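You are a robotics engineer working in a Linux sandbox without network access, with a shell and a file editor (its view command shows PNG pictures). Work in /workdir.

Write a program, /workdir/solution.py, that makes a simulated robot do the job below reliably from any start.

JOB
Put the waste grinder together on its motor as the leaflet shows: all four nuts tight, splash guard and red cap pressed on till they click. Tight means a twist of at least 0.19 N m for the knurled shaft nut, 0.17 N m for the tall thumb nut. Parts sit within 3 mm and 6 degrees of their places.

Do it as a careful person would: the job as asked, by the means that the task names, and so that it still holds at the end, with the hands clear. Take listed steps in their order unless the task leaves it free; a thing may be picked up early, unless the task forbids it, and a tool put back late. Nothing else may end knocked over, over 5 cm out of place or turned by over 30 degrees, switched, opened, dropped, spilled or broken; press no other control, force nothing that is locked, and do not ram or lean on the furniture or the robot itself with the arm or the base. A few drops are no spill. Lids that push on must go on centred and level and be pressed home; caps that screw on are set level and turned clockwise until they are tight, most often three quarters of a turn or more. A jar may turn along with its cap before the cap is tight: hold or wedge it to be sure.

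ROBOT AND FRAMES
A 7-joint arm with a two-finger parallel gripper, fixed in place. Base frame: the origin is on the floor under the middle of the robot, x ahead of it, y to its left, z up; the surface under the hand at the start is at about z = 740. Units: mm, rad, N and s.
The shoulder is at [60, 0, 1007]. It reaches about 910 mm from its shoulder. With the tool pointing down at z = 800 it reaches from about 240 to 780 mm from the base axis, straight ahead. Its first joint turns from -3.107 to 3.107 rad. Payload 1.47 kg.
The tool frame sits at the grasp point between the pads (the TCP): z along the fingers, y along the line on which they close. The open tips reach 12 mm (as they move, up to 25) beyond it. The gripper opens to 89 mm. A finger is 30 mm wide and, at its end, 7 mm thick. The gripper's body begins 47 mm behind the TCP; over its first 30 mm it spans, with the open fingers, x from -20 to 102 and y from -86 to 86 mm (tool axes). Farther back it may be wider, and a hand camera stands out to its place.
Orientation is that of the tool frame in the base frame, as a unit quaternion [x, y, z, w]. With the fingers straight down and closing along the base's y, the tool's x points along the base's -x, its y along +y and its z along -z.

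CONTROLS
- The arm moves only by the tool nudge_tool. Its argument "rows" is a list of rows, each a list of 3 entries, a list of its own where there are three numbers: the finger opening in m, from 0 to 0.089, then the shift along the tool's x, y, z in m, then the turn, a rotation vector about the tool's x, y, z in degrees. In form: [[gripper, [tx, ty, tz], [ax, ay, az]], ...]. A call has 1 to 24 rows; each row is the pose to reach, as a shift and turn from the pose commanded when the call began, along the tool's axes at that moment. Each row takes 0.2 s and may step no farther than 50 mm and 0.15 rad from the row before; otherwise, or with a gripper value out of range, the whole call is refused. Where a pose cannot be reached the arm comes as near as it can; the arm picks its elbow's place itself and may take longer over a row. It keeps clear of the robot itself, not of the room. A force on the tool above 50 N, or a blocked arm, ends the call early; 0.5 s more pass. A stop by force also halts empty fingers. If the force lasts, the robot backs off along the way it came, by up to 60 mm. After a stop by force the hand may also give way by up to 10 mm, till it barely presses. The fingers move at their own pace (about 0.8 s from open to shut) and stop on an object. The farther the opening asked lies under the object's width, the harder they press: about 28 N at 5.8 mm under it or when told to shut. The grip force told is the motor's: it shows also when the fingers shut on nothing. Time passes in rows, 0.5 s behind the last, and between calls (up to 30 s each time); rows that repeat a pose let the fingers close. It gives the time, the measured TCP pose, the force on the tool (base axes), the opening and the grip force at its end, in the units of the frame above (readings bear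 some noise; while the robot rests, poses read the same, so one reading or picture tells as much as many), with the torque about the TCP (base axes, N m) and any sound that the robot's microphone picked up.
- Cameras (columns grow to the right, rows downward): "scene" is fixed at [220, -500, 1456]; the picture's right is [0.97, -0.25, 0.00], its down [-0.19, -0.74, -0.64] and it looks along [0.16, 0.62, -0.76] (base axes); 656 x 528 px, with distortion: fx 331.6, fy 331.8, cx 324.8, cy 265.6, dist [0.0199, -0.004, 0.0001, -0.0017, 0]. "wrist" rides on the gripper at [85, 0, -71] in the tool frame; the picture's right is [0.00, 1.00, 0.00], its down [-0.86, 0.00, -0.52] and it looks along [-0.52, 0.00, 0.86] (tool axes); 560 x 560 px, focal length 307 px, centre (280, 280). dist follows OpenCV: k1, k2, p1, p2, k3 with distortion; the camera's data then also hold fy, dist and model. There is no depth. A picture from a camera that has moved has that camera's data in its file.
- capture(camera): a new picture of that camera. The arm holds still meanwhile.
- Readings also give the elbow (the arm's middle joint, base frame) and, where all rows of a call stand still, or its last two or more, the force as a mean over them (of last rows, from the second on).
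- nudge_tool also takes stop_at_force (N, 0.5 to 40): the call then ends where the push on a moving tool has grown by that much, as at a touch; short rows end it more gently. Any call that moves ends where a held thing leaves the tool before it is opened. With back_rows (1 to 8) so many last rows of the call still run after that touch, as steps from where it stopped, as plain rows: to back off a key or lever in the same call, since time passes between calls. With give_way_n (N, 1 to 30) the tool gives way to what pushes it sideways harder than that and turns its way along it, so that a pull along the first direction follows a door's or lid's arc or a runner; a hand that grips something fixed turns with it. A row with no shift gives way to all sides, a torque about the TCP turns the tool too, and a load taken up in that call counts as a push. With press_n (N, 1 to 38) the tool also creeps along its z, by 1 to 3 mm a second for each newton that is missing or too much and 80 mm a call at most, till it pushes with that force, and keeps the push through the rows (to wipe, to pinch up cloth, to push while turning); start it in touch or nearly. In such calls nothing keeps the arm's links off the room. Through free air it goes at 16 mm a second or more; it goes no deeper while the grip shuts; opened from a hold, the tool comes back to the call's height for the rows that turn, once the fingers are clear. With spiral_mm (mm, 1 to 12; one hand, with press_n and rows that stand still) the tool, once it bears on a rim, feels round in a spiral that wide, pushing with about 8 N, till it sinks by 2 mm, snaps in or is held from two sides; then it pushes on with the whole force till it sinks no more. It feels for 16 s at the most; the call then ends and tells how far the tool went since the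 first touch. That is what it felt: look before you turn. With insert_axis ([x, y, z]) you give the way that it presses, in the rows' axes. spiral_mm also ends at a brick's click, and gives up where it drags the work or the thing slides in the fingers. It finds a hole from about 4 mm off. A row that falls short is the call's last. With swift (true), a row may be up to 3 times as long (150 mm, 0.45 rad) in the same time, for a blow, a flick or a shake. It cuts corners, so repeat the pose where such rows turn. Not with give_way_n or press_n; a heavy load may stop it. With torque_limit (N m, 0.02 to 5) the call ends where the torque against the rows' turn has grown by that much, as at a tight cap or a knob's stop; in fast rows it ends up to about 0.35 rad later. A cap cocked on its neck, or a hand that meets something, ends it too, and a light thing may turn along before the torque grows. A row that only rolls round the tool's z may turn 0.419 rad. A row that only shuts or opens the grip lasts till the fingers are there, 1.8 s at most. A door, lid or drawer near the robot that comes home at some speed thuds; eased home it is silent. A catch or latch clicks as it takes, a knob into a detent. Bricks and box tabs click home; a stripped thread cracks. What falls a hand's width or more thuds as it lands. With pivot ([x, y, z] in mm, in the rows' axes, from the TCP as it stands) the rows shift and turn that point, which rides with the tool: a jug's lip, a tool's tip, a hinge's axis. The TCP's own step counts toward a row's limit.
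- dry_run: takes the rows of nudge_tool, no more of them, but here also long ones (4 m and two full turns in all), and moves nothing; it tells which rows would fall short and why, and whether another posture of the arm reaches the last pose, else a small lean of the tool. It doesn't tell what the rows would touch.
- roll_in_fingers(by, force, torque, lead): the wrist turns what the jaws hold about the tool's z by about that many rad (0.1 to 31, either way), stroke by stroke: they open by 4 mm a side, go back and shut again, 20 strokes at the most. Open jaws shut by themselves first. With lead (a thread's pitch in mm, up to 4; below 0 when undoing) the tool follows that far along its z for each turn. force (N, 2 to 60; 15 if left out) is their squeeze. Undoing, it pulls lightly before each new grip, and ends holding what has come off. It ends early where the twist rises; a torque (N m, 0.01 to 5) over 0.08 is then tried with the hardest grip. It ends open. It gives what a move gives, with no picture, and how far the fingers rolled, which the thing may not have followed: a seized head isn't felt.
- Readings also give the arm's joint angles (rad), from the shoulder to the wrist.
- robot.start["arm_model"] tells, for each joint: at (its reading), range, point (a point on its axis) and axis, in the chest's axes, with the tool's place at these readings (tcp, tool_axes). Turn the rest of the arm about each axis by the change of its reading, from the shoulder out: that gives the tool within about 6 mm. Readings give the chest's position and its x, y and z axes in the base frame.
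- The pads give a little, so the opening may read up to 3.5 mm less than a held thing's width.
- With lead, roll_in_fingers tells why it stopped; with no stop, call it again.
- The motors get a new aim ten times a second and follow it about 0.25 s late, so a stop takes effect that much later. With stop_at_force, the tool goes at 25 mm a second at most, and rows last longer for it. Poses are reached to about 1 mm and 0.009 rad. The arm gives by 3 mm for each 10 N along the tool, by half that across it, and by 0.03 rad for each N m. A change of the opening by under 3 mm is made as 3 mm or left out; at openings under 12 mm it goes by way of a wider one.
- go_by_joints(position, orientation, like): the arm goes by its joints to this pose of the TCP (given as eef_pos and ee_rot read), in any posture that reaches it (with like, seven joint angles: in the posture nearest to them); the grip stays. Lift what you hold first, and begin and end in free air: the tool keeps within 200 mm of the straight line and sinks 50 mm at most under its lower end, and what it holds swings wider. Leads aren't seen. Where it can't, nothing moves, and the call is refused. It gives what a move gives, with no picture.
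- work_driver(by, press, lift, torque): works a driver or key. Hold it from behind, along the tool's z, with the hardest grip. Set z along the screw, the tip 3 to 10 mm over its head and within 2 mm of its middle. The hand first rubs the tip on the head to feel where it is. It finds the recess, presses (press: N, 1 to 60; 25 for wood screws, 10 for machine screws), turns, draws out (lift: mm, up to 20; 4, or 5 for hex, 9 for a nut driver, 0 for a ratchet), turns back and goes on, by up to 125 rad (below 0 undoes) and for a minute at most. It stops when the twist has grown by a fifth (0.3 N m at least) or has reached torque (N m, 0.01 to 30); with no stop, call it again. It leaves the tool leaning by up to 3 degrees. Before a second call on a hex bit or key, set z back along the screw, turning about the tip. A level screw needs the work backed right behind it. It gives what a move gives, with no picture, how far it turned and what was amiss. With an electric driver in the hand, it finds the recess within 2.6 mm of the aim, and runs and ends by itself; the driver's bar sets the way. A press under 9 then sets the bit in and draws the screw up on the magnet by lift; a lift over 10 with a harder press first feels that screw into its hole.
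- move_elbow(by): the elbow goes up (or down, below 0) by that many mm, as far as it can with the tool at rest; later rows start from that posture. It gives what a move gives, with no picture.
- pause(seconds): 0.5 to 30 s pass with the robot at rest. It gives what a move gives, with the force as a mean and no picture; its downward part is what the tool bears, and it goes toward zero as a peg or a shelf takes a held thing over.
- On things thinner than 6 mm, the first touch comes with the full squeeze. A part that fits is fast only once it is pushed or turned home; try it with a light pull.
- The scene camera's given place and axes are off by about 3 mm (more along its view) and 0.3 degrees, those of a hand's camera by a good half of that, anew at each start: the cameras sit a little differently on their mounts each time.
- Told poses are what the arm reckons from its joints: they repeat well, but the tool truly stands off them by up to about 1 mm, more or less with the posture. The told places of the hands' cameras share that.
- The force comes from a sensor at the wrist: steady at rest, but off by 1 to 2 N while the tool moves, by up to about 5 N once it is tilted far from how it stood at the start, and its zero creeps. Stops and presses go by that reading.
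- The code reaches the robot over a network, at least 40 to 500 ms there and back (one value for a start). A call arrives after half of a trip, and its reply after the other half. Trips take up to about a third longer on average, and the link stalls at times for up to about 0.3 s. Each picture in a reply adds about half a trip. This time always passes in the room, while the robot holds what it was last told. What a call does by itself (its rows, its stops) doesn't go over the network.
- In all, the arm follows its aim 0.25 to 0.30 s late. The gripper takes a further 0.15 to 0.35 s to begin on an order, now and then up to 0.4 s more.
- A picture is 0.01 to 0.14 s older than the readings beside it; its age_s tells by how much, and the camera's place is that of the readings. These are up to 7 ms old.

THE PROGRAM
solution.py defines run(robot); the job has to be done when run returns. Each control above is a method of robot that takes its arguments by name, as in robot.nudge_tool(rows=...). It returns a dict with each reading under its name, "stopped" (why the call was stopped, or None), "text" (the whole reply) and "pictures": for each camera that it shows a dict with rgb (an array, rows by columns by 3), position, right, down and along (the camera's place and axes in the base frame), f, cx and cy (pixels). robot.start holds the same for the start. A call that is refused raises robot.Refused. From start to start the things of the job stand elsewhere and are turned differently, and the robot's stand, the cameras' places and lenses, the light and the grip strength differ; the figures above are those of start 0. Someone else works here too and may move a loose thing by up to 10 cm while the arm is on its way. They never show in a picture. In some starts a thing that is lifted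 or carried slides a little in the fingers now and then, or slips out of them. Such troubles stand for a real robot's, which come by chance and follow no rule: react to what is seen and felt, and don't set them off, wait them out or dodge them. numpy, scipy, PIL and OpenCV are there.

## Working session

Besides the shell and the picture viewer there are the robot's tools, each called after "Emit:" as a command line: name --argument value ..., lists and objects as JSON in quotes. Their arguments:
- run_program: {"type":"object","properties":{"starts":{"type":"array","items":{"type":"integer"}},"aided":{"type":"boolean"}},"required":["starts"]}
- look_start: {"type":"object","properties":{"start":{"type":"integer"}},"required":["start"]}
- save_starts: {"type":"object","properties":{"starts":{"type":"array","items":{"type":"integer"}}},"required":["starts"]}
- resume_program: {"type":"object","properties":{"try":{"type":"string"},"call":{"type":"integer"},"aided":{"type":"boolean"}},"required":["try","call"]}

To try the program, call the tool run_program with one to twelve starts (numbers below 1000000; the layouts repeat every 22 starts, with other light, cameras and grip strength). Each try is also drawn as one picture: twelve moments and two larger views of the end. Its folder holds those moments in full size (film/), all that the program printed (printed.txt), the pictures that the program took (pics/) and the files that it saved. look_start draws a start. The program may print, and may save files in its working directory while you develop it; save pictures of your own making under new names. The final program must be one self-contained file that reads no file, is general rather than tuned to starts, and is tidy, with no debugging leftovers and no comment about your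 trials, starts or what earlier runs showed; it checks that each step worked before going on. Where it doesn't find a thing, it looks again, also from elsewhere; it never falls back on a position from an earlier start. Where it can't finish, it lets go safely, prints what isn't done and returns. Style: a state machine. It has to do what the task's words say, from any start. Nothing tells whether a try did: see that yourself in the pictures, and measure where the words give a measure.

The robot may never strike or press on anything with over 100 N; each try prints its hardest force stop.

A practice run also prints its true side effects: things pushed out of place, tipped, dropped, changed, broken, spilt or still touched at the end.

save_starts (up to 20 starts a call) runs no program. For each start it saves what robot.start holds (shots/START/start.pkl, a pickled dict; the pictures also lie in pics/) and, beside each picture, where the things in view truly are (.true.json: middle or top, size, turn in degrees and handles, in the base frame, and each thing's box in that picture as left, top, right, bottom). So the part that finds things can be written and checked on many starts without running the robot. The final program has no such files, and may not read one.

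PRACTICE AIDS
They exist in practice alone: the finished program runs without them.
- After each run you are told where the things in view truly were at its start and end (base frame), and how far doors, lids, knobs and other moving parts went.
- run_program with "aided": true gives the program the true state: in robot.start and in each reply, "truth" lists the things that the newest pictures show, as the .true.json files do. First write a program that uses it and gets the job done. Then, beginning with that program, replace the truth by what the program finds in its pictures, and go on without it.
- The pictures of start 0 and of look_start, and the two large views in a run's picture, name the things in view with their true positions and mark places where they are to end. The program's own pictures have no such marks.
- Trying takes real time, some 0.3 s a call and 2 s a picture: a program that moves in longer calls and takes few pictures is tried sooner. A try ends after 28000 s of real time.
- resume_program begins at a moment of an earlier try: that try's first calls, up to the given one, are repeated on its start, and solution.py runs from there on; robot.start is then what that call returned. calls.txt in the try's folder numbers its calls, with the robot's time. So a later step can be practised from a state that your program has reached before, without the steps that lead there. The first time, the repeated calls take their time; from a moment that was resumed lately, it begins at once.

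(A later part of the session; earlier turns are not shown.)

Emit:
run_program --starts '[166,168,169,172,175,176,184,186,187,189,199,203]' --aided false

```text
start 166: the program ran to its end; ended at 1333 s after 790 calls; force stops 0; side effects: none; picture: runs/045_start166/film.png
truly, at the start (base frame, mm): shaft seal middle [100.0, 401.0, 744.0], turned 24.0 degrees; shaft spacer middle [255.0, 264.0, 745.0], turned 47.0 degrees; spinning plate middle [409.0, 275.0, 748.0], turned -137.0 degrees; swivel lug middle [127.0, 484.0, 746.0], turned -81.0 degrees; swivel lug middle [479.0, 140.0, 746.0], turned 10.0 degrees; grind ring middle [511.0, 385.0, 760.0], turned 60.0 degrees; grinder hopper middle [216.0, 659.0, 781.0], turned -37.0 degrees; knurled shaft nut middle [152.0, 309.0, 748.0], turned -65.0 degrees; tall thumb nut middle [181.0, 351.0, 751.0], turned 171.0 degrees; tall thumb nut middle [141.0, 436.0, 750.0], turned 148.0 degrees; tall thumb nut middle [287.0, 327.0, 750.0], turned -150.0 degrees; splash guard middle [0.0, 490.0, 748.0], turned 78.0 degrees; inlet cap middle [150.0, 537.0, 749.0], turned 166.0 degrees
truly, at the end (base frame, mm): spinning plate middle [313.0, 455.0, 870.0], turned -45.0 degrees; swivel lug middle [340.0, 430.0, 870.0], turned -45.0 degrees; swivel lug middle [286.0, 482.0, 870.0], turned 137.0 degrees; grinder hopper middle [319.0, 461.0, 896.0], turned -45.0 degrees; knurled shaft nut middle [313.0, 455.0, 886.0], turned 10.0 degrees; tall thumb nut middle [239.0, 490.0, 888.0], turned 36.0 degrees; tall thumb nut middle [348.0, 380.0, 888.0], turned 27.0 degrees; tall thumb nut middle [371.0, 513.0, 888.0], turned 9.0 degrees; splash guard middle [314.0, 456.0, 935.0], turned 45.0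 degrees; inlet cap middle [267.0, 409.0, 923.0], turned 105.0 degrees; grinder motor middle [324.0, 465.0, 814.0], turned -45.0 degrees; nut holder middle [356.0, 179.0, 751.0], turned -45.0 degrees; leaflet middle [502.0, 702.0, 873.0], turned -41.0 degrees
The grinder is together.

start 168: the program ran to its end; ended at 1370 s after 785 calls; force stops 0; side effects: none; picture: runs/045_start168/film.png
truly, at the start (base frame, mm): shaft seal middle [82.0, 462.0, 744.0], turned -120.0 degrees; shaft spacer middle [226.0, 364.0, 745.0], turned -64.0 degrees; spinning plate middle [470.0, 309.0, 748.0], turned 142.0 degrees; swivel lug middle [488.0, 111.0, 746.0], turned -60.0 degrees; swivel lug middle [204.0, 462.0, 746.0], turned -32.0 degrees; grind ring middle [558.0, 420.0, 760.0], turned -50.0 degrees; grinder hopper middle [247.0, 722.0, 781.0], turned -132.0 degrees; knurled shaft nut middle [260.0, 438.0, 748.0], turned -139.0 degrees; tall thumb nut middle [312.0, 204.0, 751.0], turned -101.0 degrees; tall thumb nut middle [308.0, 343.0, 750.0], turned -101.0 degrees; tall thumb nut middle [635.0, 333.0, 750.0], turned -163.0 degrees; splash guard middle [158.0, 543.0, 748.0], turned 26.0 degrees; inlet cap middle [-6.0, 561.0, 749.0], turned 114.0 degrees
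truly, at the end (base frame, mm): spinning plate middle [349.0, 490.0, 870.0], turned 134.0 degrees; swivel lug middle [375.0, 463.0, 870.0], turned -46.0 degrees; swivel lug middle [323.0, 518.0, 870.0], turned 136.0 degrees; grind ring middle [349.0, 491.0, 863.0], turned 24.0 degrees; grinder hopper middle [354.0, 495.0, 896.0], turned -46.0 degrees; knurled shaft nut middle [349.0, 490.0, 886.0], turned 84.0 degrees; tall thumb nut middle [407.0, 548.0, 888.0], turned -68.0 degrees; tall thumb nut middle [274.0, 525.0, 888.0], turned 55.0 degrees; tall thumb nut middle [383.0, 416.0, 888.0], turned 59.0 degrees; splash guard middle [349.0, 490.0, 935.0], turned -3.0 degrees; inlet cap middle [302.0, 444.0, 923.0], turned -158.0 degrees; grinder motor middle [359.0, 500.0, 814.0], turned -45.0 degrees; nut holder middle [391.0, 214.0, 751.0], turned -45.0 degrees; leaflet middle [594.0, 709.0, 873.0], turned -48.0 degrees
The grinder is together.

start 169: the program ran to its end; ended at 1661 s after 827 calls; force stops 0; side effects: none; picture: runs/045_start169/film.png
truly, at the start (base frame, mm): shaft seal middle [351.0, -280.0, 744.0], turned -56.0 degrees; shaft spacer middle [33.0, -491.0, 745.0], turned -114.0 degrees; spinning plate middle [190.0, -595.0, 748.0], turned -84.0 degrees; swivel lug middle [304.0, -382.0, 746.0], turned 66.0 degrees; swivel lug middle [337.0, -334.0, 746.0], turned 121.0 degrees; grind ring middle [370.0, -635.0, 760.0], turned -147.0 degrees; grinder hopper middle [624.0, -332.0, 781.0], turned -124.0 degrees; knurled shaft nut middle [284.0, -245.0, 748.0], turned 153.0 degrees; tall thumb nut middle [139.0, -447.0, 755.0], turned 127.0 degrees; tall thumb nut middle [68.0, -550.0, 751.0], turned -150.0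 degrees; tall thumb nut middle [300.0, -486.0, 750.0], turned 91.0 degrees; splash guard middle [453.0, -154.0, 748.0], turned 63.0 degrees; inlet cap middle [523.0, -83.0, 749.0], turned 121.0 degrees; grinder motor middle [429.0, -430.0, 814.0], turned -135.0 degrees; nut holder middle [164.0, -441.0, 751.0], turned -120.0 degrees
truly, at the end (base frame, mm): spinning plate middle [420.0, -420.0, 870.0], turned -135.0 degrees; swivel lug middle [393.0, -446.0, 870.0], turned -136.0 degrees; grind ring middle [420.0, -420.0, 863.0], turned -161.0 degrees; grinder hopper middle [425.0, -426.0, 896.0], turned -135.0 degrees; knurled shaft nut middle [419.0, -420.0, 886.0], turned -32.0 degrees; tall thumb nut middle [477.0, -478.0, 888.0], turned -139.0 degrees; tall thumb nut middle [454.0, -345.0, 888.0], turned 89.0 degrees; tall thumb nut middle [345.0, -454.0, 888.0], turned -79.0 degrees; splash guard middle [420.0, -420.0, 935.0], turned 17.0 degrees; inlet cap middle [373.0, -374.0, 923.0], turned -148.0 degrees; grinder motor middle [430.0, -430.0, 814.0], turned -135.0 degrees; nut holder middle [164.0, -441.0, 751.0], turned -120.0 degrees; leaflet middle [589.0, -689.0, 873.0], turned -137.0 degrees
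Trouble: the lug is not in the fingers
The grinder is together.

start 172: the program ran to its end; ended at 1285 s after 760 calls; force stops 0; side effects: none; picture: runs/045_start172/film.png
truly, at the start (base frame, mm): shaft seal middle [287.0, 430.0, 744.0], turned 121.0 degrees; spinning plate middle [487.0, 82.0, 748.0], turned 91.0 degrees; swivel lug middle [621.0, 270.0, 746.0], turned -127.0 degrees; swivel lug middle [314.0, 272.0, 746.0], turned 60.0 degrees; grind ring middle [444.0, -66.0, 760.0], turned -82.0 degrees; grinder hopper middle [568.0, 491.0, 781.0], turned -84.0 degrees; knurled shaft nut middle [556.0, -44.0, 748.0], turned -40.0 degrees; tall thumb nut middle [375.0, 227.0, 751.0], turned 141.0 degrees; tall thumb nut middle [355.0, 145.0, 750.0], turned -159.0 degrees; tall thumb nut middle [294.0, 188.0, 750.0], turned -159.0 degrees; splash guard middle [387.0, 463.0, 748.0], turned -33.0 degrees; inlet cap middle [646.0, 179.0, 749.0], turned -158.0 degrees; resin cartridge middle [573.0, -165.0, 795.0], turned -90.0 degrees; inlet elbow middle [455.0, -170.0, 755.0], turned -90.0 degrees; nut holder middle [328.0, 25.0, 751.0], turned -90.0 degrees; sediment cartridge middle [573.0, -239.0, 795.0], turned -90.0 degrees
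truly, at the end (base frame, mm): spinning plate middle [493.0, 251.0, 870.0], turned 91.0 degrees; swivel lug middle [493.0, 214.0, 870.0], turned -89.0 degrees; swivel lug middle [493.0, 288.0, 870.0], turned 91.0 degrees; grinder hopper middle [501.0, 251.0, 896.0], turned -90.0 degrees; knurled shaft nut middle [493.0, 251.0, 886.0], turned 34.0 degrees; tall thumb nut middle [465.0, 173.0, 888.0], turned 54.0 degrees; tall thumb nut middle [575.0, 251.0, 888.0], turned -33.0 degrees; tall thumb nut middle [465.0, 327.0, 888.0], turned -1.0 degrees; splash guard middle [494.0, 251.0, 935.0], turned -45.0 degrees; inlet cap middle [428.0, 251.0, 923.0], turned 129.0 degrees; grinder motor middle [508.0, 251.0, 814.0], turned -90.0 degrees; nut holder middle [328.0, 25.0, 751.0], turned -90.0 degrees; leaflet middle [802.0, 192.0, 873.0], turned -91.0 degrees
The grinder is together.

start 175: the program ran to its end; ended at 1591 s after 774 calls; force stops 0; side effects: none; picture: runs/045_start175/film.png
truly, at the start (base frame, mm): shaft seal middle [329.0, 415.0, 744.0], turned 71.0 degrees; shaft spacer middle [443.0, 273.0, 745.0], turned -69.0 degrees; spinning plate middle [506.0, -35.0, 748.0], turned -141.0 degrees; swivel lug middle [353.0, 306.0, 746.0], turned -116.0 degrees; swivel lug middle [436.0, 116.0, 746.0], turned 97.0 degrees; grind ring middle [666.0, -63.0, 760.0], turned -88.0 degrees; grinder hopper middle [632.0, 362.0, 781.0], turned -102.0 degrees; knurled shaft nut middle [341.0, 259.0, 748.0], turned 65.0 degrees; tall thumb nut middle [702.0, 101.0, 751.0], turned 33.0 degrees; tall thumb nut middle [545.0, -187.0, 751.0], turned 63.0 degrees; tall thumb nut middle [383.0, 121.0, 750.0], turned 121.0 degrees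; splash guard middle [450.0, 380.0, 748.0], turned -150.0 degrees; inlet cap middle [354.0, 195.0, 749.0], turned 97.0 degrees; nut holder middle [378.0, -75.0, 751.0], turned -90.0 degrees; grinder motor middle [557.0, 150.0, 814.0], turned -90.0 degrees; inlet elbow middle [505.0, -270.0, 755.0], turned -90.0 degrees
truly, at the end (base frame, mm): spinning plate middle [543.0, 151.0, 870.0], turned -93.0 degrees; swivel lug middle [545.0, 188.0, 870.0], turned 87.0 degrees; swivel lug middle [541.0, 114.0, 870.0], turned -94.0 degrees; grinder hopper middle [551.0, 151.0, 896.0], turned -91.0 degrees; knurled shaft nut middle [543.0, 150.0, 886.0], turned 77.0 degrees; tall thumb nut middle [514.0, 73.0, 888.0], turned -29.0 degrees; tall thumb nut middle [625.0, 149.0, 888.0], turned 40.0 degrees; tall thumb nut middle [516.0, 228.0, 888.0], turned 84.0 degrees; splash guard middle [543.0, 151.0, 935.0], turned 178.0 degrees; inlet cap middle [477.0, 152.0, 923.0], turned 66.0 degrees; grinder motor middle [557.0, 150.0, 814.0], turned -91.0 degrees; nut holder middle [378.0, -75.0, 751.0], turned -90.0 degrees; leaflet middle [871.0, 30.0, 873.0], turned -92.0 degrees
The grinder is together.

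start 176: the program ran to its end; ended at 1416 s after 803 calls; force stops 0; side effects: none; picture: runs/045_start176/film.png
truly, at the start (base frame, mm): shaft seal middle [295.0, 265.0, 744.0], turned -108.0 degrees; shaft spacer middle [276.0, -207.0, 745.0], turned -5.0 degrees; spinning plate middle [449.0, -269.0, 748.0], turned 83.0 degrees; swivel lug middle [370.0, 162.0, 746.0], turned 48.0 degrees; swivel lug middle [423.0, -143.0, 746.0], turned -17.0 degrees; grind ring middle [672.0, -250.0, 760.0], turned 107.0 degrees; grinder hopper middle [560.0, 253.0, 781.0], turned -87.0 degrees; knurled shaft nut middle [632.0, -74.0, 748.0], turned 90.0 degrees; tall thumb nut middle [276.0, 98.0, 750.0], turned -141.0 degrees; tall thumb nut middle [332.0, -300.0, 751.0], turned -174.0 degrees; tall thumb nut middle [363.0, 52.0, 751.0], turned 147.0 degrees; splash guard middle [395.0, 275.0, 748.0], turned 111.0 degrees; inlet cap middle [349.0, -71.0, 749.0], turned 41.0 degrees; grinder motor middle [507.0, 50.0, 814.0], turned -90.0 degrees
truly, at the end (base frame, mm): spinning plate middle [493.0, 49.0, 870.0], turned 86.0 degrees; swivel lug middle [491.0, 11.0, 870.0], turned -93.0 degrees; swivel lug middle [496.0, 86.0, 870.0], turned 88.0 degrees; grind ring middle [494.0, 50.0, 863.0], turned -164.0 degrees; grinder hopper middle [501.0, 49.0, 896.0], turned -91.0 degrees; knurled shaft nut middle [493.0, 49.0, 886.0], turned -155.0 degrees; tall thumb nut middle [468.0, 127.0, 888.0], turned 9.0 degrees; tall thumb nut middle [575.0, 47.0, 888.0], turned 29.0 degrees; tall thumb nut middle [463.0, -27.0, 888.0], turned 133.0 degrees; splash guard middle [494.0, 49.0, 935.0], turned 95.0 degrees; inlet cap middle [428.0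, 50.0, 923.0], turned 116.0 degrees; grinder motor middle [508.0, 49.0, 814.0], turned -92.0 degrees; nut holder middle [328.0, -175.0, 751.0], turned -90.0 degrees; leaflet middle [776.0, 97.0, 873.0], turned -88.0 degrees
Trouble: stopped on the way: stopped in row 1: the held thing left the tool; the commanded pose is now the measured one
Trouble: stopped while lifting: stopped in row 10: the held thing left the tool; the commanded pose is now the measured one
The grinder is together.

start 184: the program ran to its end; ended at 1383 s after 804 calls; force stops 0; side effects: none; picture: runs/045_start184/film.png
truly, at the start (base frame, mm): shaft seal middle [291.0, 169.0, 744.0], turned 142.0 degrees; shaft spacer middle [463.0, 238.0, 745.0], turned -89.0 degrees; spinning plate middle [462.0, -286.0, 748.0], turned 7.0 degrees; swivel lug middle [452.0, 170.0, 746.0], turned -25.0 degrees; swivel lug middle [359.0, -97.0, 746.0], turned -51.0 degrees; grind ring middle [600.0, -197.0, 760.0], turned 178.0 degrees; grinder hopper middle [585.0, 232.0, 781.0], turned 1.0 degrees; knurled shaft nut middle [398.0, 75.0, 748.0], turned -100.0 degrees; tall thumb nut middle [300.0, -7.0, 750.0], turned 143.0 degrees; tall thumb nut middle [342.0, -325.0, 750.0], turned 151.0 degrees; tall thumb nut middle [479.0, -176.0, 750.0], turned -177.0 degrees; splash guard middle [350.0, 272.0, 748.0], turned 179.0 degrees; inlet cap middle [327.0, 109.0, 749.0], turned -99.0 degrees
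truly, at the end (base frame, mm): spinning plate middle [493.0, 0.0, 870.0], turned 90.0 degrees; swivel lug middle [493.0, -37.0, 870.0], turned -92.0 degrees; swivel lug middle [494.0, 38.0, 870.0], turned 90.0 degrees; grinder hopper middle [501.0, 0.0, 896.0], turned -90.0 degrees; knurled shaft nut middle [493.0, 0.0, 886.0], turned 19.0 degrees; tall thumb nut middle [466.0, 77.0, 888.0], turned 174.0 degrees; tall thumb nut middle [575.0, 0.0, 888.0], turned 82.0 degrees; tall thumb nut middle [465.0, -77.0, 888.0], turned -31.0 degrees; splash guard middle [494.0, 0.0, 935.0], turned 164.0 degrees; inlet cap middle [428.0, 0.0, 923.0], turned -128.0 degrees; grinder motor middle [508.0, 0.0, 814.0], turned -90.0 degrees; nut holder middle [328.0, -225.0, 751.0], turned -90.0 degrees; leaflet middle [803.0, -121.0, 873.0], turned -86.0 degrees
The grinder is together.

start 186: the program ran to its end; ended at 1282 s after 739 calls; force stops 0; side effects: none; picture: runs/045_start186/film.png
truly, at the start (base frame, mm): shaft seal middle [168.0, 366.0, 744.0], turned -18.0 degrees; shaft spacer middle [270.0, 349.0, 745.0], turned -36.0 degrees; spinning plate middle [524.0, 175.0, 748.0], turned -31.0 degrees; swivel lug middle [275.0, 288.0, 746.0], turned -113.0 degrees; swivel lug middle [276.0, 435.0, 746.0], turned 128.0 degrees; grind ring middle [607.0, 290.0, 760.0], turned 133.0 degrees; grinder hopper middle [333.0, 560.0, 781.0], turned -49.0 degrees; knurled shaft nut middle [409.0, 210.0, 748.0], turned 96.0 degrees; tall thumb nut middle [599.0, 53.0, 750.0], turned -120.0 degrees; tall thumb nut middle [367.0, 124.0, 750.0], turned -76.0 degrees; tall thumb nut middle [350.0, 227.0, 751.0], turned 151.0 degrees; splash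 guard middle [81.0, 439.0, 748.0], turned 18.0 degrees; inlet cap middle [538.0, 429.0, 749.0], turned 61.0 degrees; grinder motor middle [430.0, 359.0, 814.0], turned -45.0 degrees
truly, at the end (base frame, mm): spinning plate middle [419.0, 349.0, 870.0], turned -45.0 degrees; swivel lug middle [392.0, 375.0, 870.0], turned 138.0 degrees; swivel lug middle [446.0, 322.0, 870.0], turned -42.0 degrees; grinder hopper middle [425.0, 354.0, 896.0], turned -45.0 degrees; knurled shaft nut middle [420.0, 349.0, 886.0], turned 98.0 degrees; tall thumb nut middle [478.0, 407.0, 888.0], turned 116.0 degrees; tall thumb nut middle [345.0, 383.0, 888.0], turned -137.0 degrees; tall thumb nut middle [454.0, 274.0, 888.0], turned -6.0 degrees; splash guard middle [420.0, 349.0, 935.0], turned 78.0 degrees; inlet cap middle [373.0, 302.0, 923.0], turned -43.0 degrees; grinder motor middle [430.0, 359.0, 814.0], turned -45.0 degrees; nut holder middle [462.0, 73.0, 751.0], turned -45.0 degrees; leaflet middle [724.0, 501.0, 873.0], turned -46.0 degrees
The grinder is together.

start 187: the program ran to its end; ended at 1396 s after 760 calls; force stops 0; side effects: none; picture: runs/045_start187/film.png
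truly, at the start (base frame, mm): shaft seal middle [321.0, 437.0, 744.0], turned 25.0 degrees; shaft spacer middle [500.0, 460.0, 745.0], turned -158.0 degrees; spinning plate middle [537.0, 351.0, 748.0], turned 39.0 degrees; swivel lug middle [168.0, 492.0, 746.0], turned -10.0 degrees; swivel lug middle [545.0, 177.0, 746.0], turned -65.0 degrees; grind ring middle [655.0, 487.0, 760.0], turned -35.0 degrees; grinder hopper middle [321.0, 768.0, 781.0], turned -160.0 degrees; knurled shaft nut middle [281.0, 539.0, 748.0], turned 123.0 degrees; tall thumb nut middle [216.0, 540.0, 750.0], turned -52.0 degrees; tall thumb nut middle [586.0, 248.0, 750.0], turned 146.0 degrees; tall thumb nut middle [362.0, 337.0, 751.0], turned -73.0 degrees; splash guard middle [120.0, 627.0, 748.0], turned -43.0 degrees; inlet cap middle [229.0, 480.0, 749.0], turned 112.0 degrees; nut holder middle [462.0, 285.0, 751.0], turned -45.0 degrees; grinder motor middle [430.0, 571.0, 814.0], turned -45.0 degrees; housing seal middle [607.0, 147.0, 743.0], turned -45.0 degrees
truly, at the end (base frame, mm): spinning plate middle [420.0, 561.0, 870.0], turned 134.0 degrees; swivel lug middle [394.0, 588.0, 870.0], turned 136.0 degrees; swivel lug middle [446.0, 534.0, 870.0], turned -46.0 degrees; grinder hopper middle [426.0, 566.0, 896.0], turned -46.0 degrees; knurled shaft nut middle [420.0, 561.0, 886.0], turned -104.0 degrees; tall thumb nut middle [346.0, 596.0, 888.0], turned -172.0 degrees; tall thumb nut middle [454.0, 486.0, 888.0], turned -121.0 degrees; tall thumb nut middle [478.0, 618.0, 888.0], turned -113.0 degrees; splash guard middle [421.0, 561.0, 935.0], turned -88.0 degrees; inlet cap middle [374.0, 515.0, 923.0], turned 83.0 degrees; grinder motor middle [430.0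, 571.0, 814.0], turned -46.0 degrees; nut holder middle [462.0, 285.0, 751.0], turned -45.0 degrees; leaflet middle [654.0, 792.0, 873.0], turned -45.0 degrees
The grinder is together.

start 189: the program ran to its end; ended at 1189 s after 737 calls; force stops 0; side effects: none; picture: runs/045_start189/film.png
truly, at the start (base frame, mm): shaft seal middle [380.0, 240.0, 744.0], turned 148.0 degrees; shaft spacer middle [323.0, 230.0, 745.0], turned 30.0 degrees; spinning plate middle [501.0, 204.0, 748.0], turned -45.0 degrees; swivel lug middle [253.0, 330.0, 746.0], turned 40.0 degrees; swivel lug middle [303.0, 284.0, 746.0], turned 120.0 degrees; grind ring middle [616.0, 307.0, 760.0], turned 170.0 degrees; grinder hopper middle [287.0, 587.0, 781.0], turned -43.0 degrees; knurled shaft nut middle [537.0, 86.0, 748.0], turned 72.0 degrees; tall thumb nut middle [417.0, 139.0, 755.0], turned 72.0 degrees; tall thumb nut middle [646.0, 162.0, 751.0], turned 168.0 degrees; tall thumb nut middle [310.0, 180.0, 751.0], turned 99.0 degrees; splash guard middle [163.0, 410.0, 748.0], turned -27.0 degrees; inlet cap middle [234.0, 276.0, 749.0], turned -65.0 degrees; grinder motor middle [394.0, 394.0, 814.0], turned -45.0 degrees
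truly, at the end (base frame, mm): spinning plate middle [384.0, 384.0, 870.0], turned -45.0 degrees; swivel lug middle [358.0, 411.0, 870.0], turned 137.0 degrees; swivel lug middle [410.0, 358.0, 870.0], turned -47.0 degrees; grinder hopper middle [390.0, 390.0, 896.0], turned -45.0 degrees; knurled shaft nut middle [384.0, 384.0, 886.0], turned 145.0 degrees; tall thumb nut middle [442.0, 442.0, 888.0], turned 56.0 degrees; tall thumb nut middle [419.0, 310.0, 888.0], turned 148.0 degrees; tall thumb nut middle [310.0, 419.0, 888.0], turned 1.0 degrees; splash guard middle [385.0, 385.0, 935.0], turned -44.0 degrees; inlet cap middle [338.0, 338.0, 923.0], turned -95.0 degrees; grinder motor middle [395.0, 394.0, 814.0], turned -45.0 degrees; nut holder middle [419.0, 95.0, 751.0], turned -32.0 degrees; leaflet middle [524.0, 657.0, 873.0], turned -48.0 degrees
The grinder is together.

start 199: the program ran to its end; ended at 1786 s after 828 calls; force stops 0; side effects: none; picture: runs/045_start199/film.png
truly, at the start (base frame, mm): shaft seal middle [365.0, 312.0, 744.0], turned 147.0 degrees; shaft spacer middle [545.0, 661.0, 745.0], turned 12.0 degrees; spinning plate middle [569.0, 373.0, 748.0], turned -151.0 degrees; swivel lug middle [388.0, 267.0, 746.0], turned -81.0 degrees; swivel lug middle [317.0, 369.0, 746.0], turned 93.0 degrees; grind ring middle [761.0, 413.0, 760.0], turned 30.0 degrees; grinder hopper middle [316.0, 685.0, 781.0], turned 44.0 degrees; knurled shaft nut middle [399.0, 397.0, 748.0], turned -91.0 degrees; tall thumb nut middle [644.0, 243.0, 750.0], turned -62.0 degrees; tall thumb nut middle [302.0, 442.0, 751.0], turned 21.0 degrees; tall thumb nut middle [729.0, 278.0, 751.0], turned -30.0 degrees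; splash guard middle [160.0, 596.0, 748.0], turned 48.0 degrees; inlet cap middle [319.0, 495.0, 749.0], turned 128.0 degrees; nut holder middle [497.0, 250.0, 751.0], turned -45.0 degrees; housing seal middle [642.0, 112.0, 743.0], turned -45.0 degrees
truly, at the end (base frame, mm): spinning plate middle [454.0, 525.0, 870.0], turned 134.0 degrees; swivel lug middle [428.0, 552.0, 870.0], turned 136.0 degrees; swivel lug middle [480.0, 499.0, 870.0], turned -46.0 degrees; grinder hopper middle [459.0, 531.0, 896.0], turned -46.0 degrees; knurled shaft nut middle [454.0, 525.0, 886.0], turned -93.0 degrees; tall thumb nut middle [513.0, 583.0, 888.0], turned 113.0 degrees; tall thumb nut middle [380.0, 560.0, 888.0], turned 19.0 degrees; tall thumb nut middle [488.0, 450.0, 888.0], turned 158.0 degrees; splash guard middle [454.0, 526.0, 935.0], turned 1.0 degrees; inlet cap middle [407.0, 480.0, 923.0], turned -24.0 degrees; grinder motor middle [465.0, 535.0, 814.0], turned -46.0 degrees; nut holder middle [497.0, 250.0, 751.0], turned -45.0 degrees; leaflet middle [628.0, 792.0, 873.0], turned -50.0 degrees
The grinder is together.

start 203: the program ran to its end; ended at 1374 s after 735 calls; force stops 0; side effects: none; picture: runs/045_start203/film.png
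truly, at the start (base frame, mm): shaft seal middle [445.0, 341.0, 744.0], turned -130.0 degrees; shaft spacer middle [265.0, 416.0, 745.0], turned -35.0 degrees; spinning plate middle [675.0, 315.0, 748.0], turned -32.0 degrees; swivel lug middle [629.0, 210.0, 746.0], turned 15.0 degrees; swivel lug middle [354.0, 420.0, 746.0], turned -108.0 degrees; grind ring middle [853.0, 337.0, 760.0], turned -50.0 degrees; grinder hopper middle [421.0, 646.0, 781.0], turned -41.0 degrees; knurled shaft nut middle [782.0, 234.0, 748.0], turned -100.0 degrees; tall thumb nut middle [423.0, 248.0, 750.0], turned -83.0 degrees; tall thumb nut middle [509.0, 297.0, 750.0], turned -122.0 degrees; tall thumb nut middle [624.0, 99.0, 750.0], turned 163.0 degrees; splash guard middle [292.0, 514.0, 748.0], turned 159.0 degrees; inlet cap middle [389.0, 450.0, 749.0], turned 141.0 degrees
truly, at the end (base frame, mm): spinning plate middle [525.0, 454.0, 870.0], turned -45.0 degrees; swivel lug middle [498.0, 480.0, 870.0], turned 135.0 degrees; swivel lug middle [552.0, 427.0, 870.0], turned -46.0 degrees; grind ring middle [525.0, 454.0, 863.0], turned -22.0 degrees; grinder hopper middle [530.0, 459.0, 896.0], turned -46.0 degrees; knurled shaft nut middle [525.0, 454.0, 886.0], turned -11.0 degrees; tall thumb nut middle [583.0, 512.0, 888.0], turned -95.0 degrees; tall thumb nut middle [450.0, 489.0, 888.0], turned 176.0 degrees; tall thumb nut middle [559.0, 380.0, 888.0], turned -15.0 degrees; splash guard middle [525.0, 454.0, 935.0], turned 126.0 degrees; inlet cap middle [478.0, 408.0, 923.0], turned 24.0 degrees; grinder motor middle [535.0, 464.0, 814.0], turned -45.0 degrees; nut holder middle [568.0, 179.0, 751.0], turned -45.0 degrees; leaflet middle [713.0, 679.0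, 873.0], turned -40.0 degrees
The grinder is together.
```

```bash
cd /workdir && cat tmp/lg.sh; for d in runs/045_*; do echo "== $d"; grep -i -E "torque|tight|snap|click|heard" $d/log.txt | cut -c1-170 | tail -12; done | head -150
```

```text
#!/bin/sh
# lg.sh run from to
awk -v a=$2 -v b=$3 '{ if ($1+0>0) n=$1+0; if (n>=a && n<=b) print }' runs/$1*/log.txt | grep -v 'recover\|BEGIN\|END' | sed 's/stopped in row/row/;s/ top  *$//;s/Trouble//;s/the commanded pose is now the measured one//;s/  */ /g;s/\[ /[/g;s/-0\.\([] ]\)/0\1/g;s/\([ []\)0\.\([] ]\)/\10\2/g' | cut -c1-180
== runs/045_start166
      > 249 stopped in row 11: the torque grew by the amount asked; 
     tighten 1.00 turns 6.11 range -1.4 1.4 Mz [0.01 0.05 0.15 0.19 0.26 0.2  0.18 0.18 0.28 0.37] F [-0.6  2.6  0.3] maxF 4
      > 437 stopped in row 5: the torque grew by the amount asked; 
     tighten 1.00 turns 6.12 range -0.8 0.8 Mz [0.03 0.05 0.23 0.24 0.28 0.23 0.27 0.22 0.19 0.22 0.29 0.28 0.35] F [ 3.  -0.8  0.5] maxF 5
      > 602 stopped in row 2: the torque grew by the amount asked; 
     tighten 1.00 turns 6.14 range -0.8 0.7 Mz [0.01 0.06 0.25 0.23 0.18 0.24 0.29 0.29 0.31 0.24 0.23 0.22 0.2  0.14 0.28] F [1.6 2.8 0.1] maxF 4
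      > 716 stopped in row 5: the torque grew by the amount asked; 
     tighten 1.00 turns 6.11 range -1.4 1.4 Mz [0.02 0.   0.19 0.16 0.21 0.16 0.18 0.25 0.22 0.27 0.28 0.31 0.33] F [ 0.7 -0.3  0.3] maxF 3
      > 764 heard: snap
      > 786 heard: snap
== runs/045_start168
      > 248 stopped in row 20: the torque grew by the amount asked; 
     tighten 1.00 turns 6.25 range -1.4 1.4 Mz [ 0.   -0.01  0.17  0.1   0.2   0.24  0.18  0.32] F [ 0.4 -0.5  0. ] maxF 4
      > 435 stopped in row 5: the torque grew by the amount asked; 
     tighten 1.00 turns 6.08 range -0.8 0.8 Mz [0.01 0.05 0.18 0.19 0.21 0.24 0.27 0.32] F [ 0.6  0.1 -0.3] maxF 4
      > 580 stopped in row 5: the torque grew by the amount asked; 
     tighten 1.00 turns 6.11 range -0.9 0.7 Mz [0.   0.01 0.13 0.17 0.2  0.2  0.19 0.2  0.22 0.25 0.28 0.29 0.34] F [ 0.3  0.3 -0.1] maxF 5
      > 715 stopped in row 6: the torque grew by the amount asked; 
     tighten 1.00 turns 6.08 range -1.4 1.4 Mz [ 0.   -0.02  0.11  0.13  0.2   0.2   0.22  0.33] F [ 0.4 -0.5 -0.6] maxF 4
      > 758 heard: snap
      > 780 the tool went since the first touch: [1.1, -0.8, -11.7] | heard: snap | stopped in row 2: it sank and bears again, or is held from two sides; 
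== runs/045_start169
      > 358 stopped in row 7: the torque grew by the amount asked; 
     tighten 1.00 turns 6.28 range -1.4 1.4 Mz [0.02 0.   0.19 0.25 0.19 0.28 0.33] F [-0.3  0.  -0.8] maxF 4
      > 507 stopped in row 6: the torque grew by the amount asked; 
     tighten 1.00 turns 6.11 range -1.4 1.4 Mz [0.   0.   0.16 0.24 0.25 0.23 0.25 0.17 0.15 0.2  0.23 0.3 ] F [ 0.3  0.1 -1.1] maxF 3
      > 618 stopped in row 6: the torque grew by the amount asked; 
     tighten 1.00 turns 6.09 range -1.4 1.4 Mz [-0.01 -0.03  0.09  0.07  0.17  0.12  0.18  0.2   0.33] F [-0.4 -0.3 -0.7] maxF 4
      > 751 stopped in row 6: the torque grew by the amount asked; 
     tighten 1.00 turns 6.10 range -1.4 1.4 Mz [-0.01 -0.04  0.07  0.08  0.12  0.15  0.24  0.24  0.27  0.3 ] F [-0.2 -1.1 -0.5] maxF 6
      > 797 heard: snap
      > 821 heard: snap
== runs/045_start172
      > 209 stopped in row 5: the torque grew by the amount asked; 
     tighten 1.00 turns 6.10 range -1.4 1.4 Mz [0.   0.02 0.19 0.19 0.22 0.13 0.1  0.3  0.27 0.41] F [-0.6  0.   0.6] maxF 5
      > 409 stopped in row 4: the torque grew by the amount asked; 
     tighten 1.00 turns 6.06 range -0.7 0.8 Mz [0.01 0.07 0.17 0.19 0.2  0.22 0.26 0.26 0.34] F [-0.3  0.6 -0.4] maxF 8
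      > 553 stopped in row 5: the torque grew by the amount asked; 
     tighten 1.00 turns 6.08 range -0.9 0.7 Mz [0.01 0.06 0.19 0.18 0.21 0.21 0.25 0.34] F [-0.3  2.6 -0.4] maxF 5
      > 664 stopped in row 5: the torque grew by the amount asked; 
     tighten 1.00 turns 6.08 range -1.4 1.4 Mz [0.01 0.02 0.17 0.2  0.16 0.19 0.21 0.21 0.25 0.34] F [-0.2  0.7 -0.3] maxF 4
      > 735 heard: snap
      > 756 heard: snap
== runs/045_start175
      > 246 stopped in row 5: the torque grew by the amount asked; 
     tighten 1.00 turns 6.14 range -1.4 1.4 Mz [0.   0.02 0.12 0.15 0.21 0.25 0.22 0.21 0.19 0.17 0.09 0.23 0.28 0.32] F [-1.1 -1.5  1.6] maxF 6
      > 427 stopped in row 5: the torque grew by the amount asked; 
     tighten 1.00 turns 6.10 range -0.9 0.9 Mz [0.   0.   0.15 0.17 0.18 0.18 0.14 0.18 0.22 0.24 0.27 0.33] F [ 0.  -1.2  0.8] maxF 8
      > 587 stopped in row 2: the torque grew by the amount asked; 
     tighten 1.00 turns 6.15 range -0.8 0.7 Mz [-0.01  0.    0.08  0.08  0.08  0.14  0.15  0.18  0.22  0.15  0.2   0.23  0.25  0.26  0.3 ] F [2.9 1.6 1.2] maxF 5
      > 705 stopped in row 6: the torque grew by the amount asked; 
     tighten 1.00 turns 6.09 range -1.4 1.4 Mz [-0.01 -0.03  0.13  0.15  0.24  0.23  0.28  0.3 ] F [ 0.5 -0.9  1.1] maxF 3
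      > 748 heard: snap
      > 770 heard: snap
== runs/045_start176
      > 228 stopped in row 5: the torque grew by the amount asked; 
     tighten 1.00 turns 6.10 range -1.4 1.4 Mz [ 0.   -0.01  0.08  0.14  0.08  0.2   0.14  0.29  0.22  0.29  0.38] F [ 0.5  0.  -0.5] maxF 5
      > 438 stopped in row 3: the torque grew by the amount asked; 
     tighten 1.00 turns 6.06 range -1.4 0.8 Mz [-0.01 -0.04  0.11  0.18  0.16  0.17  0.25  0.3 ] F [ 0.4  0.  -0.3] maxF 7
      > 459 heard: thud | stopped in row 10: the held thing left the tool; 
      > 599 stopped in row 6: the torque grew by the amount asked; 
     tighten 1.00 turns 6.06 range -1.4 1.4 Mz [-0.01 -0.04  0.27  0.29  0.33] F [0.2 2.7 0. ] maxF 4
      > 731 stopped in row 5: the torque grew by the amount asked; 
     tighten 1.00 turns 6.08 range -0.8 0.9 Mz [-0.02  0.01  0.15  0.19  0.17  0.19  0.19  0.23  0.22  0.27  0.29] F [-0.3  0.  -0.1] maxF 4
      > 778 heard: snap
      > 798 the tool went since the first touch: [-0.2, 0.3, -1.0] | heard: snap | stopped in row 2: it sank and bears again, or is held from two sides; 
== runs/045_start184
      > 261 stopped in row 12: the torque grew by the amount asked; 
     tighten 1.00 turns 6.05 range -1.4 1.4 Mz [0.01 0.04 0.16 0.28 0.31 0.42] F [ 0.8 -0.1  0.3] maxF 5
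      > 469 stopped in row 4: the torque grew by the amount asked; 
     tighten 1.00 turns 6.10 range -0.7 0.7 Mz [0.   0.01 0.09 0.12 0.07 0.16 0.24 0.21 0.25 0.18 0.18 0.23 0.27 0.28 0.29 0.32] F [0.3 0.2 0.2] maxF 6
      > 593 stopped in row 6: the torque grew by the amount asked; 
     tighten 1.00 turns 6.09 range -0.9 1.4 Mz [0.01 0.04 0.16 0.17 0.23 0.22 0.25 0.26 0.29 0.3  0.32] F [0.2 0.4 0.7] maxF 5
      > 727 stopped in row 6: the torque grew by the amount asked; 
     tighten 1.00 turns 6.15 range -1.4 1.4 Mz [-0.01  0.02  0.1   0.15  0.14  0.17  0.23  0.25  0.22  0.23  0.21  0.2   0.15  0.21  0.22  0.27  0.28] F [ 2.1  3.2 -0.3] 
      > 779 heard: snap
      > 800 heard: snap
== runs/045_start186
      > 260 stopped in row 11: the torque grew by the amount asked; 
     tighten 1.00 turns 6.04 range -1.4 1.4 Mz [0.01 0.04 0.19 0.23 0.38] F [ 0.  -0.2  0.8] maxF 3
      > 426 stopped in row 3: the torque grew by the amount asked; 
     tighten 1.00 turns 6.10 range -1.4 0.8 Mz [-0.01  0.03  0.14  0.17  0.2   0.21  0.26  0.28  0.28  0.31] F [0.6 1.5 0.3] maxF 4
      > 535 stopped in row 6: the torque grew by the amount asked; 
     tighten 1.00 turns 6.10 range -1.4 1.4 Mz [ 0.   -0.02  0.08  0.1   0.16  0.17  0.18  0.23  0.32] F [ 0.2 -0.1  0.3] maxF 4
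      > 669 stopped in row 6: the torque grew by the amount asked; 
     tighten 1.00 turns 6.09 range -1.4 1.4 Mz [ 0.01 -0.01  0.12  0.15  0.19  0.24  0.27  0.32] F [0.4 3.4 0.2] maxF 6
      > 713 heard: snap
      > 735 heard: snap
== runs/045_start187
      > 233 stopped in row 18: the torque grew by the amount asked; 
     tighten 1.00 turns 6.06 range -1.2 1.1 Mz [0.01 0.01 0.12 0.2  0.22 0.26 0.27 0.31 0.34] F [ 0.   0.5 -0.3] maxF 6
      > 436 stopped in row 3: the torque grew by the amount asked; 
     tighten 1.00 turns 6.09 range -0.9 0.5 Mz [-0.01 -0.01  0.15  0.15  0.19  0.19  0.21  0.25  0.23  0.23  0.3 ] F [1.6 0.8 0.1] maxF 5
      > 559 stopped in row 6: the torque grew by the amount asked; 
     tighten 1.00 turns 6.13 range -0.9 1.4 Mz [-0.01  0.    0.13  0.24  0.21  0.23  0.26  0.21  0.17  0.16  0.21  0.27  0.3 ] F [0.3 0.1 0.1] maxF 5
      > 689 stopped in row 6: the torque grew by the amount asked; 
     tighten 1.00 turns 6.06 range -0.8 1.4 Mz [-0.02 -0.03  0.16  0.23  0.32] F [ 0.1 -0.4  0.3] maxF 5
      > 733 heard: snap
      > 756 heard: snap
== runs/045_start189
      > 238 stopped in row 5: the torque grew by the amount asked; 
     tighten 1.00 turns 6.06 range -1.4 1.4 Mz [-0.02 -0.03  0.14  0.13  0.25  0.25  0.26  0.34] F [1.3 0.1 0. ] maxF 6
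      > 431 stopped in row 5: the torque grew by the amount asked; 
     tighten 1.00 turns 6.07 range -0.8 0.8 Mz [-0.01  0.03  0.07  0.1   0.13  0.19  0.19  0.22  0.24  0.24  0.27  0.3 ] F [2.9 0.4 0.2] maxF 7
      > 545 stopped in row 6: the torque grew by the amount asked; 
     tighten 1.00 turns 6.09 range -1.4 1.4 Mz [-0.01  0.01  0.11  0.15  0.16  0.27  0.24  0.3 ] F [ 1.4 -2.6  0.6] maxF 4
      > 661 stopped in row 6: the torque grew by the amount asked; 
     tighten 1.00 turns 6.15 range -1.4 1.4 Mz [-0.02  0.    0.08  0.08  0.1   0.12  0.18  0.19  0.22  0.24  0.21  0.18  0.12  0.15  0.23  0.27  0.34] F [0.7 3.3 0.6] max
      > 710 heard: snap
      > 733 heard: snap
== runs/045_start199
      > 277 stopped in row 5: the torque grew by the amount asked; 
     tighten 1.00 turns 6.07 range -1.4 1.4 Mz [0.   0.01 0.11 0.22 0.21 0.27 0.3  0.31] F [-0.3 -0.4  0.7] maxF 4
      > 478 stopped in row 9: the torque grew by the amount asked; 
     tighten 1.00 turns 6.10 range -1.1 0.8 Mz [-0.03 -0.03  0.1   0.14  0.19  0.21  0.23  0.19  0.12  0.16  0.17  0.26  0.29] F [-1.8  0.9  0.2] maxF 8
      > 639 stopped in row 3: the torque grew by the amount asked; 
     tighten 1.00 turns 6.12 range -0.8 0.7 Mz [0.   0.04 0.19 0.22 0.24 0.32] F [-0.4  0.4  0.7] maxF 8
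      > 751 stopped in row 6: the torque grew by the amount asked; 
     tighten 1.00 turns 6.12 range -1.4 1.4 Mz [-0.01  0.02  0.23  0.24  0.26  0.27  0.23  0.2   0.19  0.14  0.2   0.24  0.31] F [-0.4  3.9  0.9] maxF 7
      > 801 heard: snap
      > 824 heard: snap
== runs/045_start203
      > 232 stopped in row 16: the torque grew by the amount asked; 
     tighten 1.00 turns 6.05 range -0.7 1.4 Mz [-0.02 -0.02  0.14  0.18  0.19  0.25  0.25  0.29] F [0.3 1.2 0.7] maxF 5
      > 428 stopped in row 6: the torque grew by the amount asked; 
     tighten 1.00 turns 6.05 range -0.9 0.9 Mz [0.02 0.03 0.13 0.19 0.19 0.22 0.19 0.19 0.26 0.25 0.27 0.32] F [ 1.2 -0.4  0.9] maxF 7
      > 537 stopped in row 6: the torque grew by the amount asked; 
     tighten 1.00 turns 6.16 range -1.4 1.4 Mz [ 0.02 -0.01  0.11  0.15  0.14  0.18  0.23  0.24  0.31  0.28  0.26  0.21  0.22  0.16  0.23  0.25  0.3   0.32] F [-0.7  2.2 
      > 662 stopped in row 6: the torque grew by the amount asked; 
     tighten 1.00 turns 6.09 range -1.4 1.4 Mz [0.   0.   0.14 0.2  0.23 0.2  0.18 0.18 0.21 0.31] F [ 1.  -0.9  0.8] maxF 9
      > 710 heard: snap
      > 731 heard: snap
```

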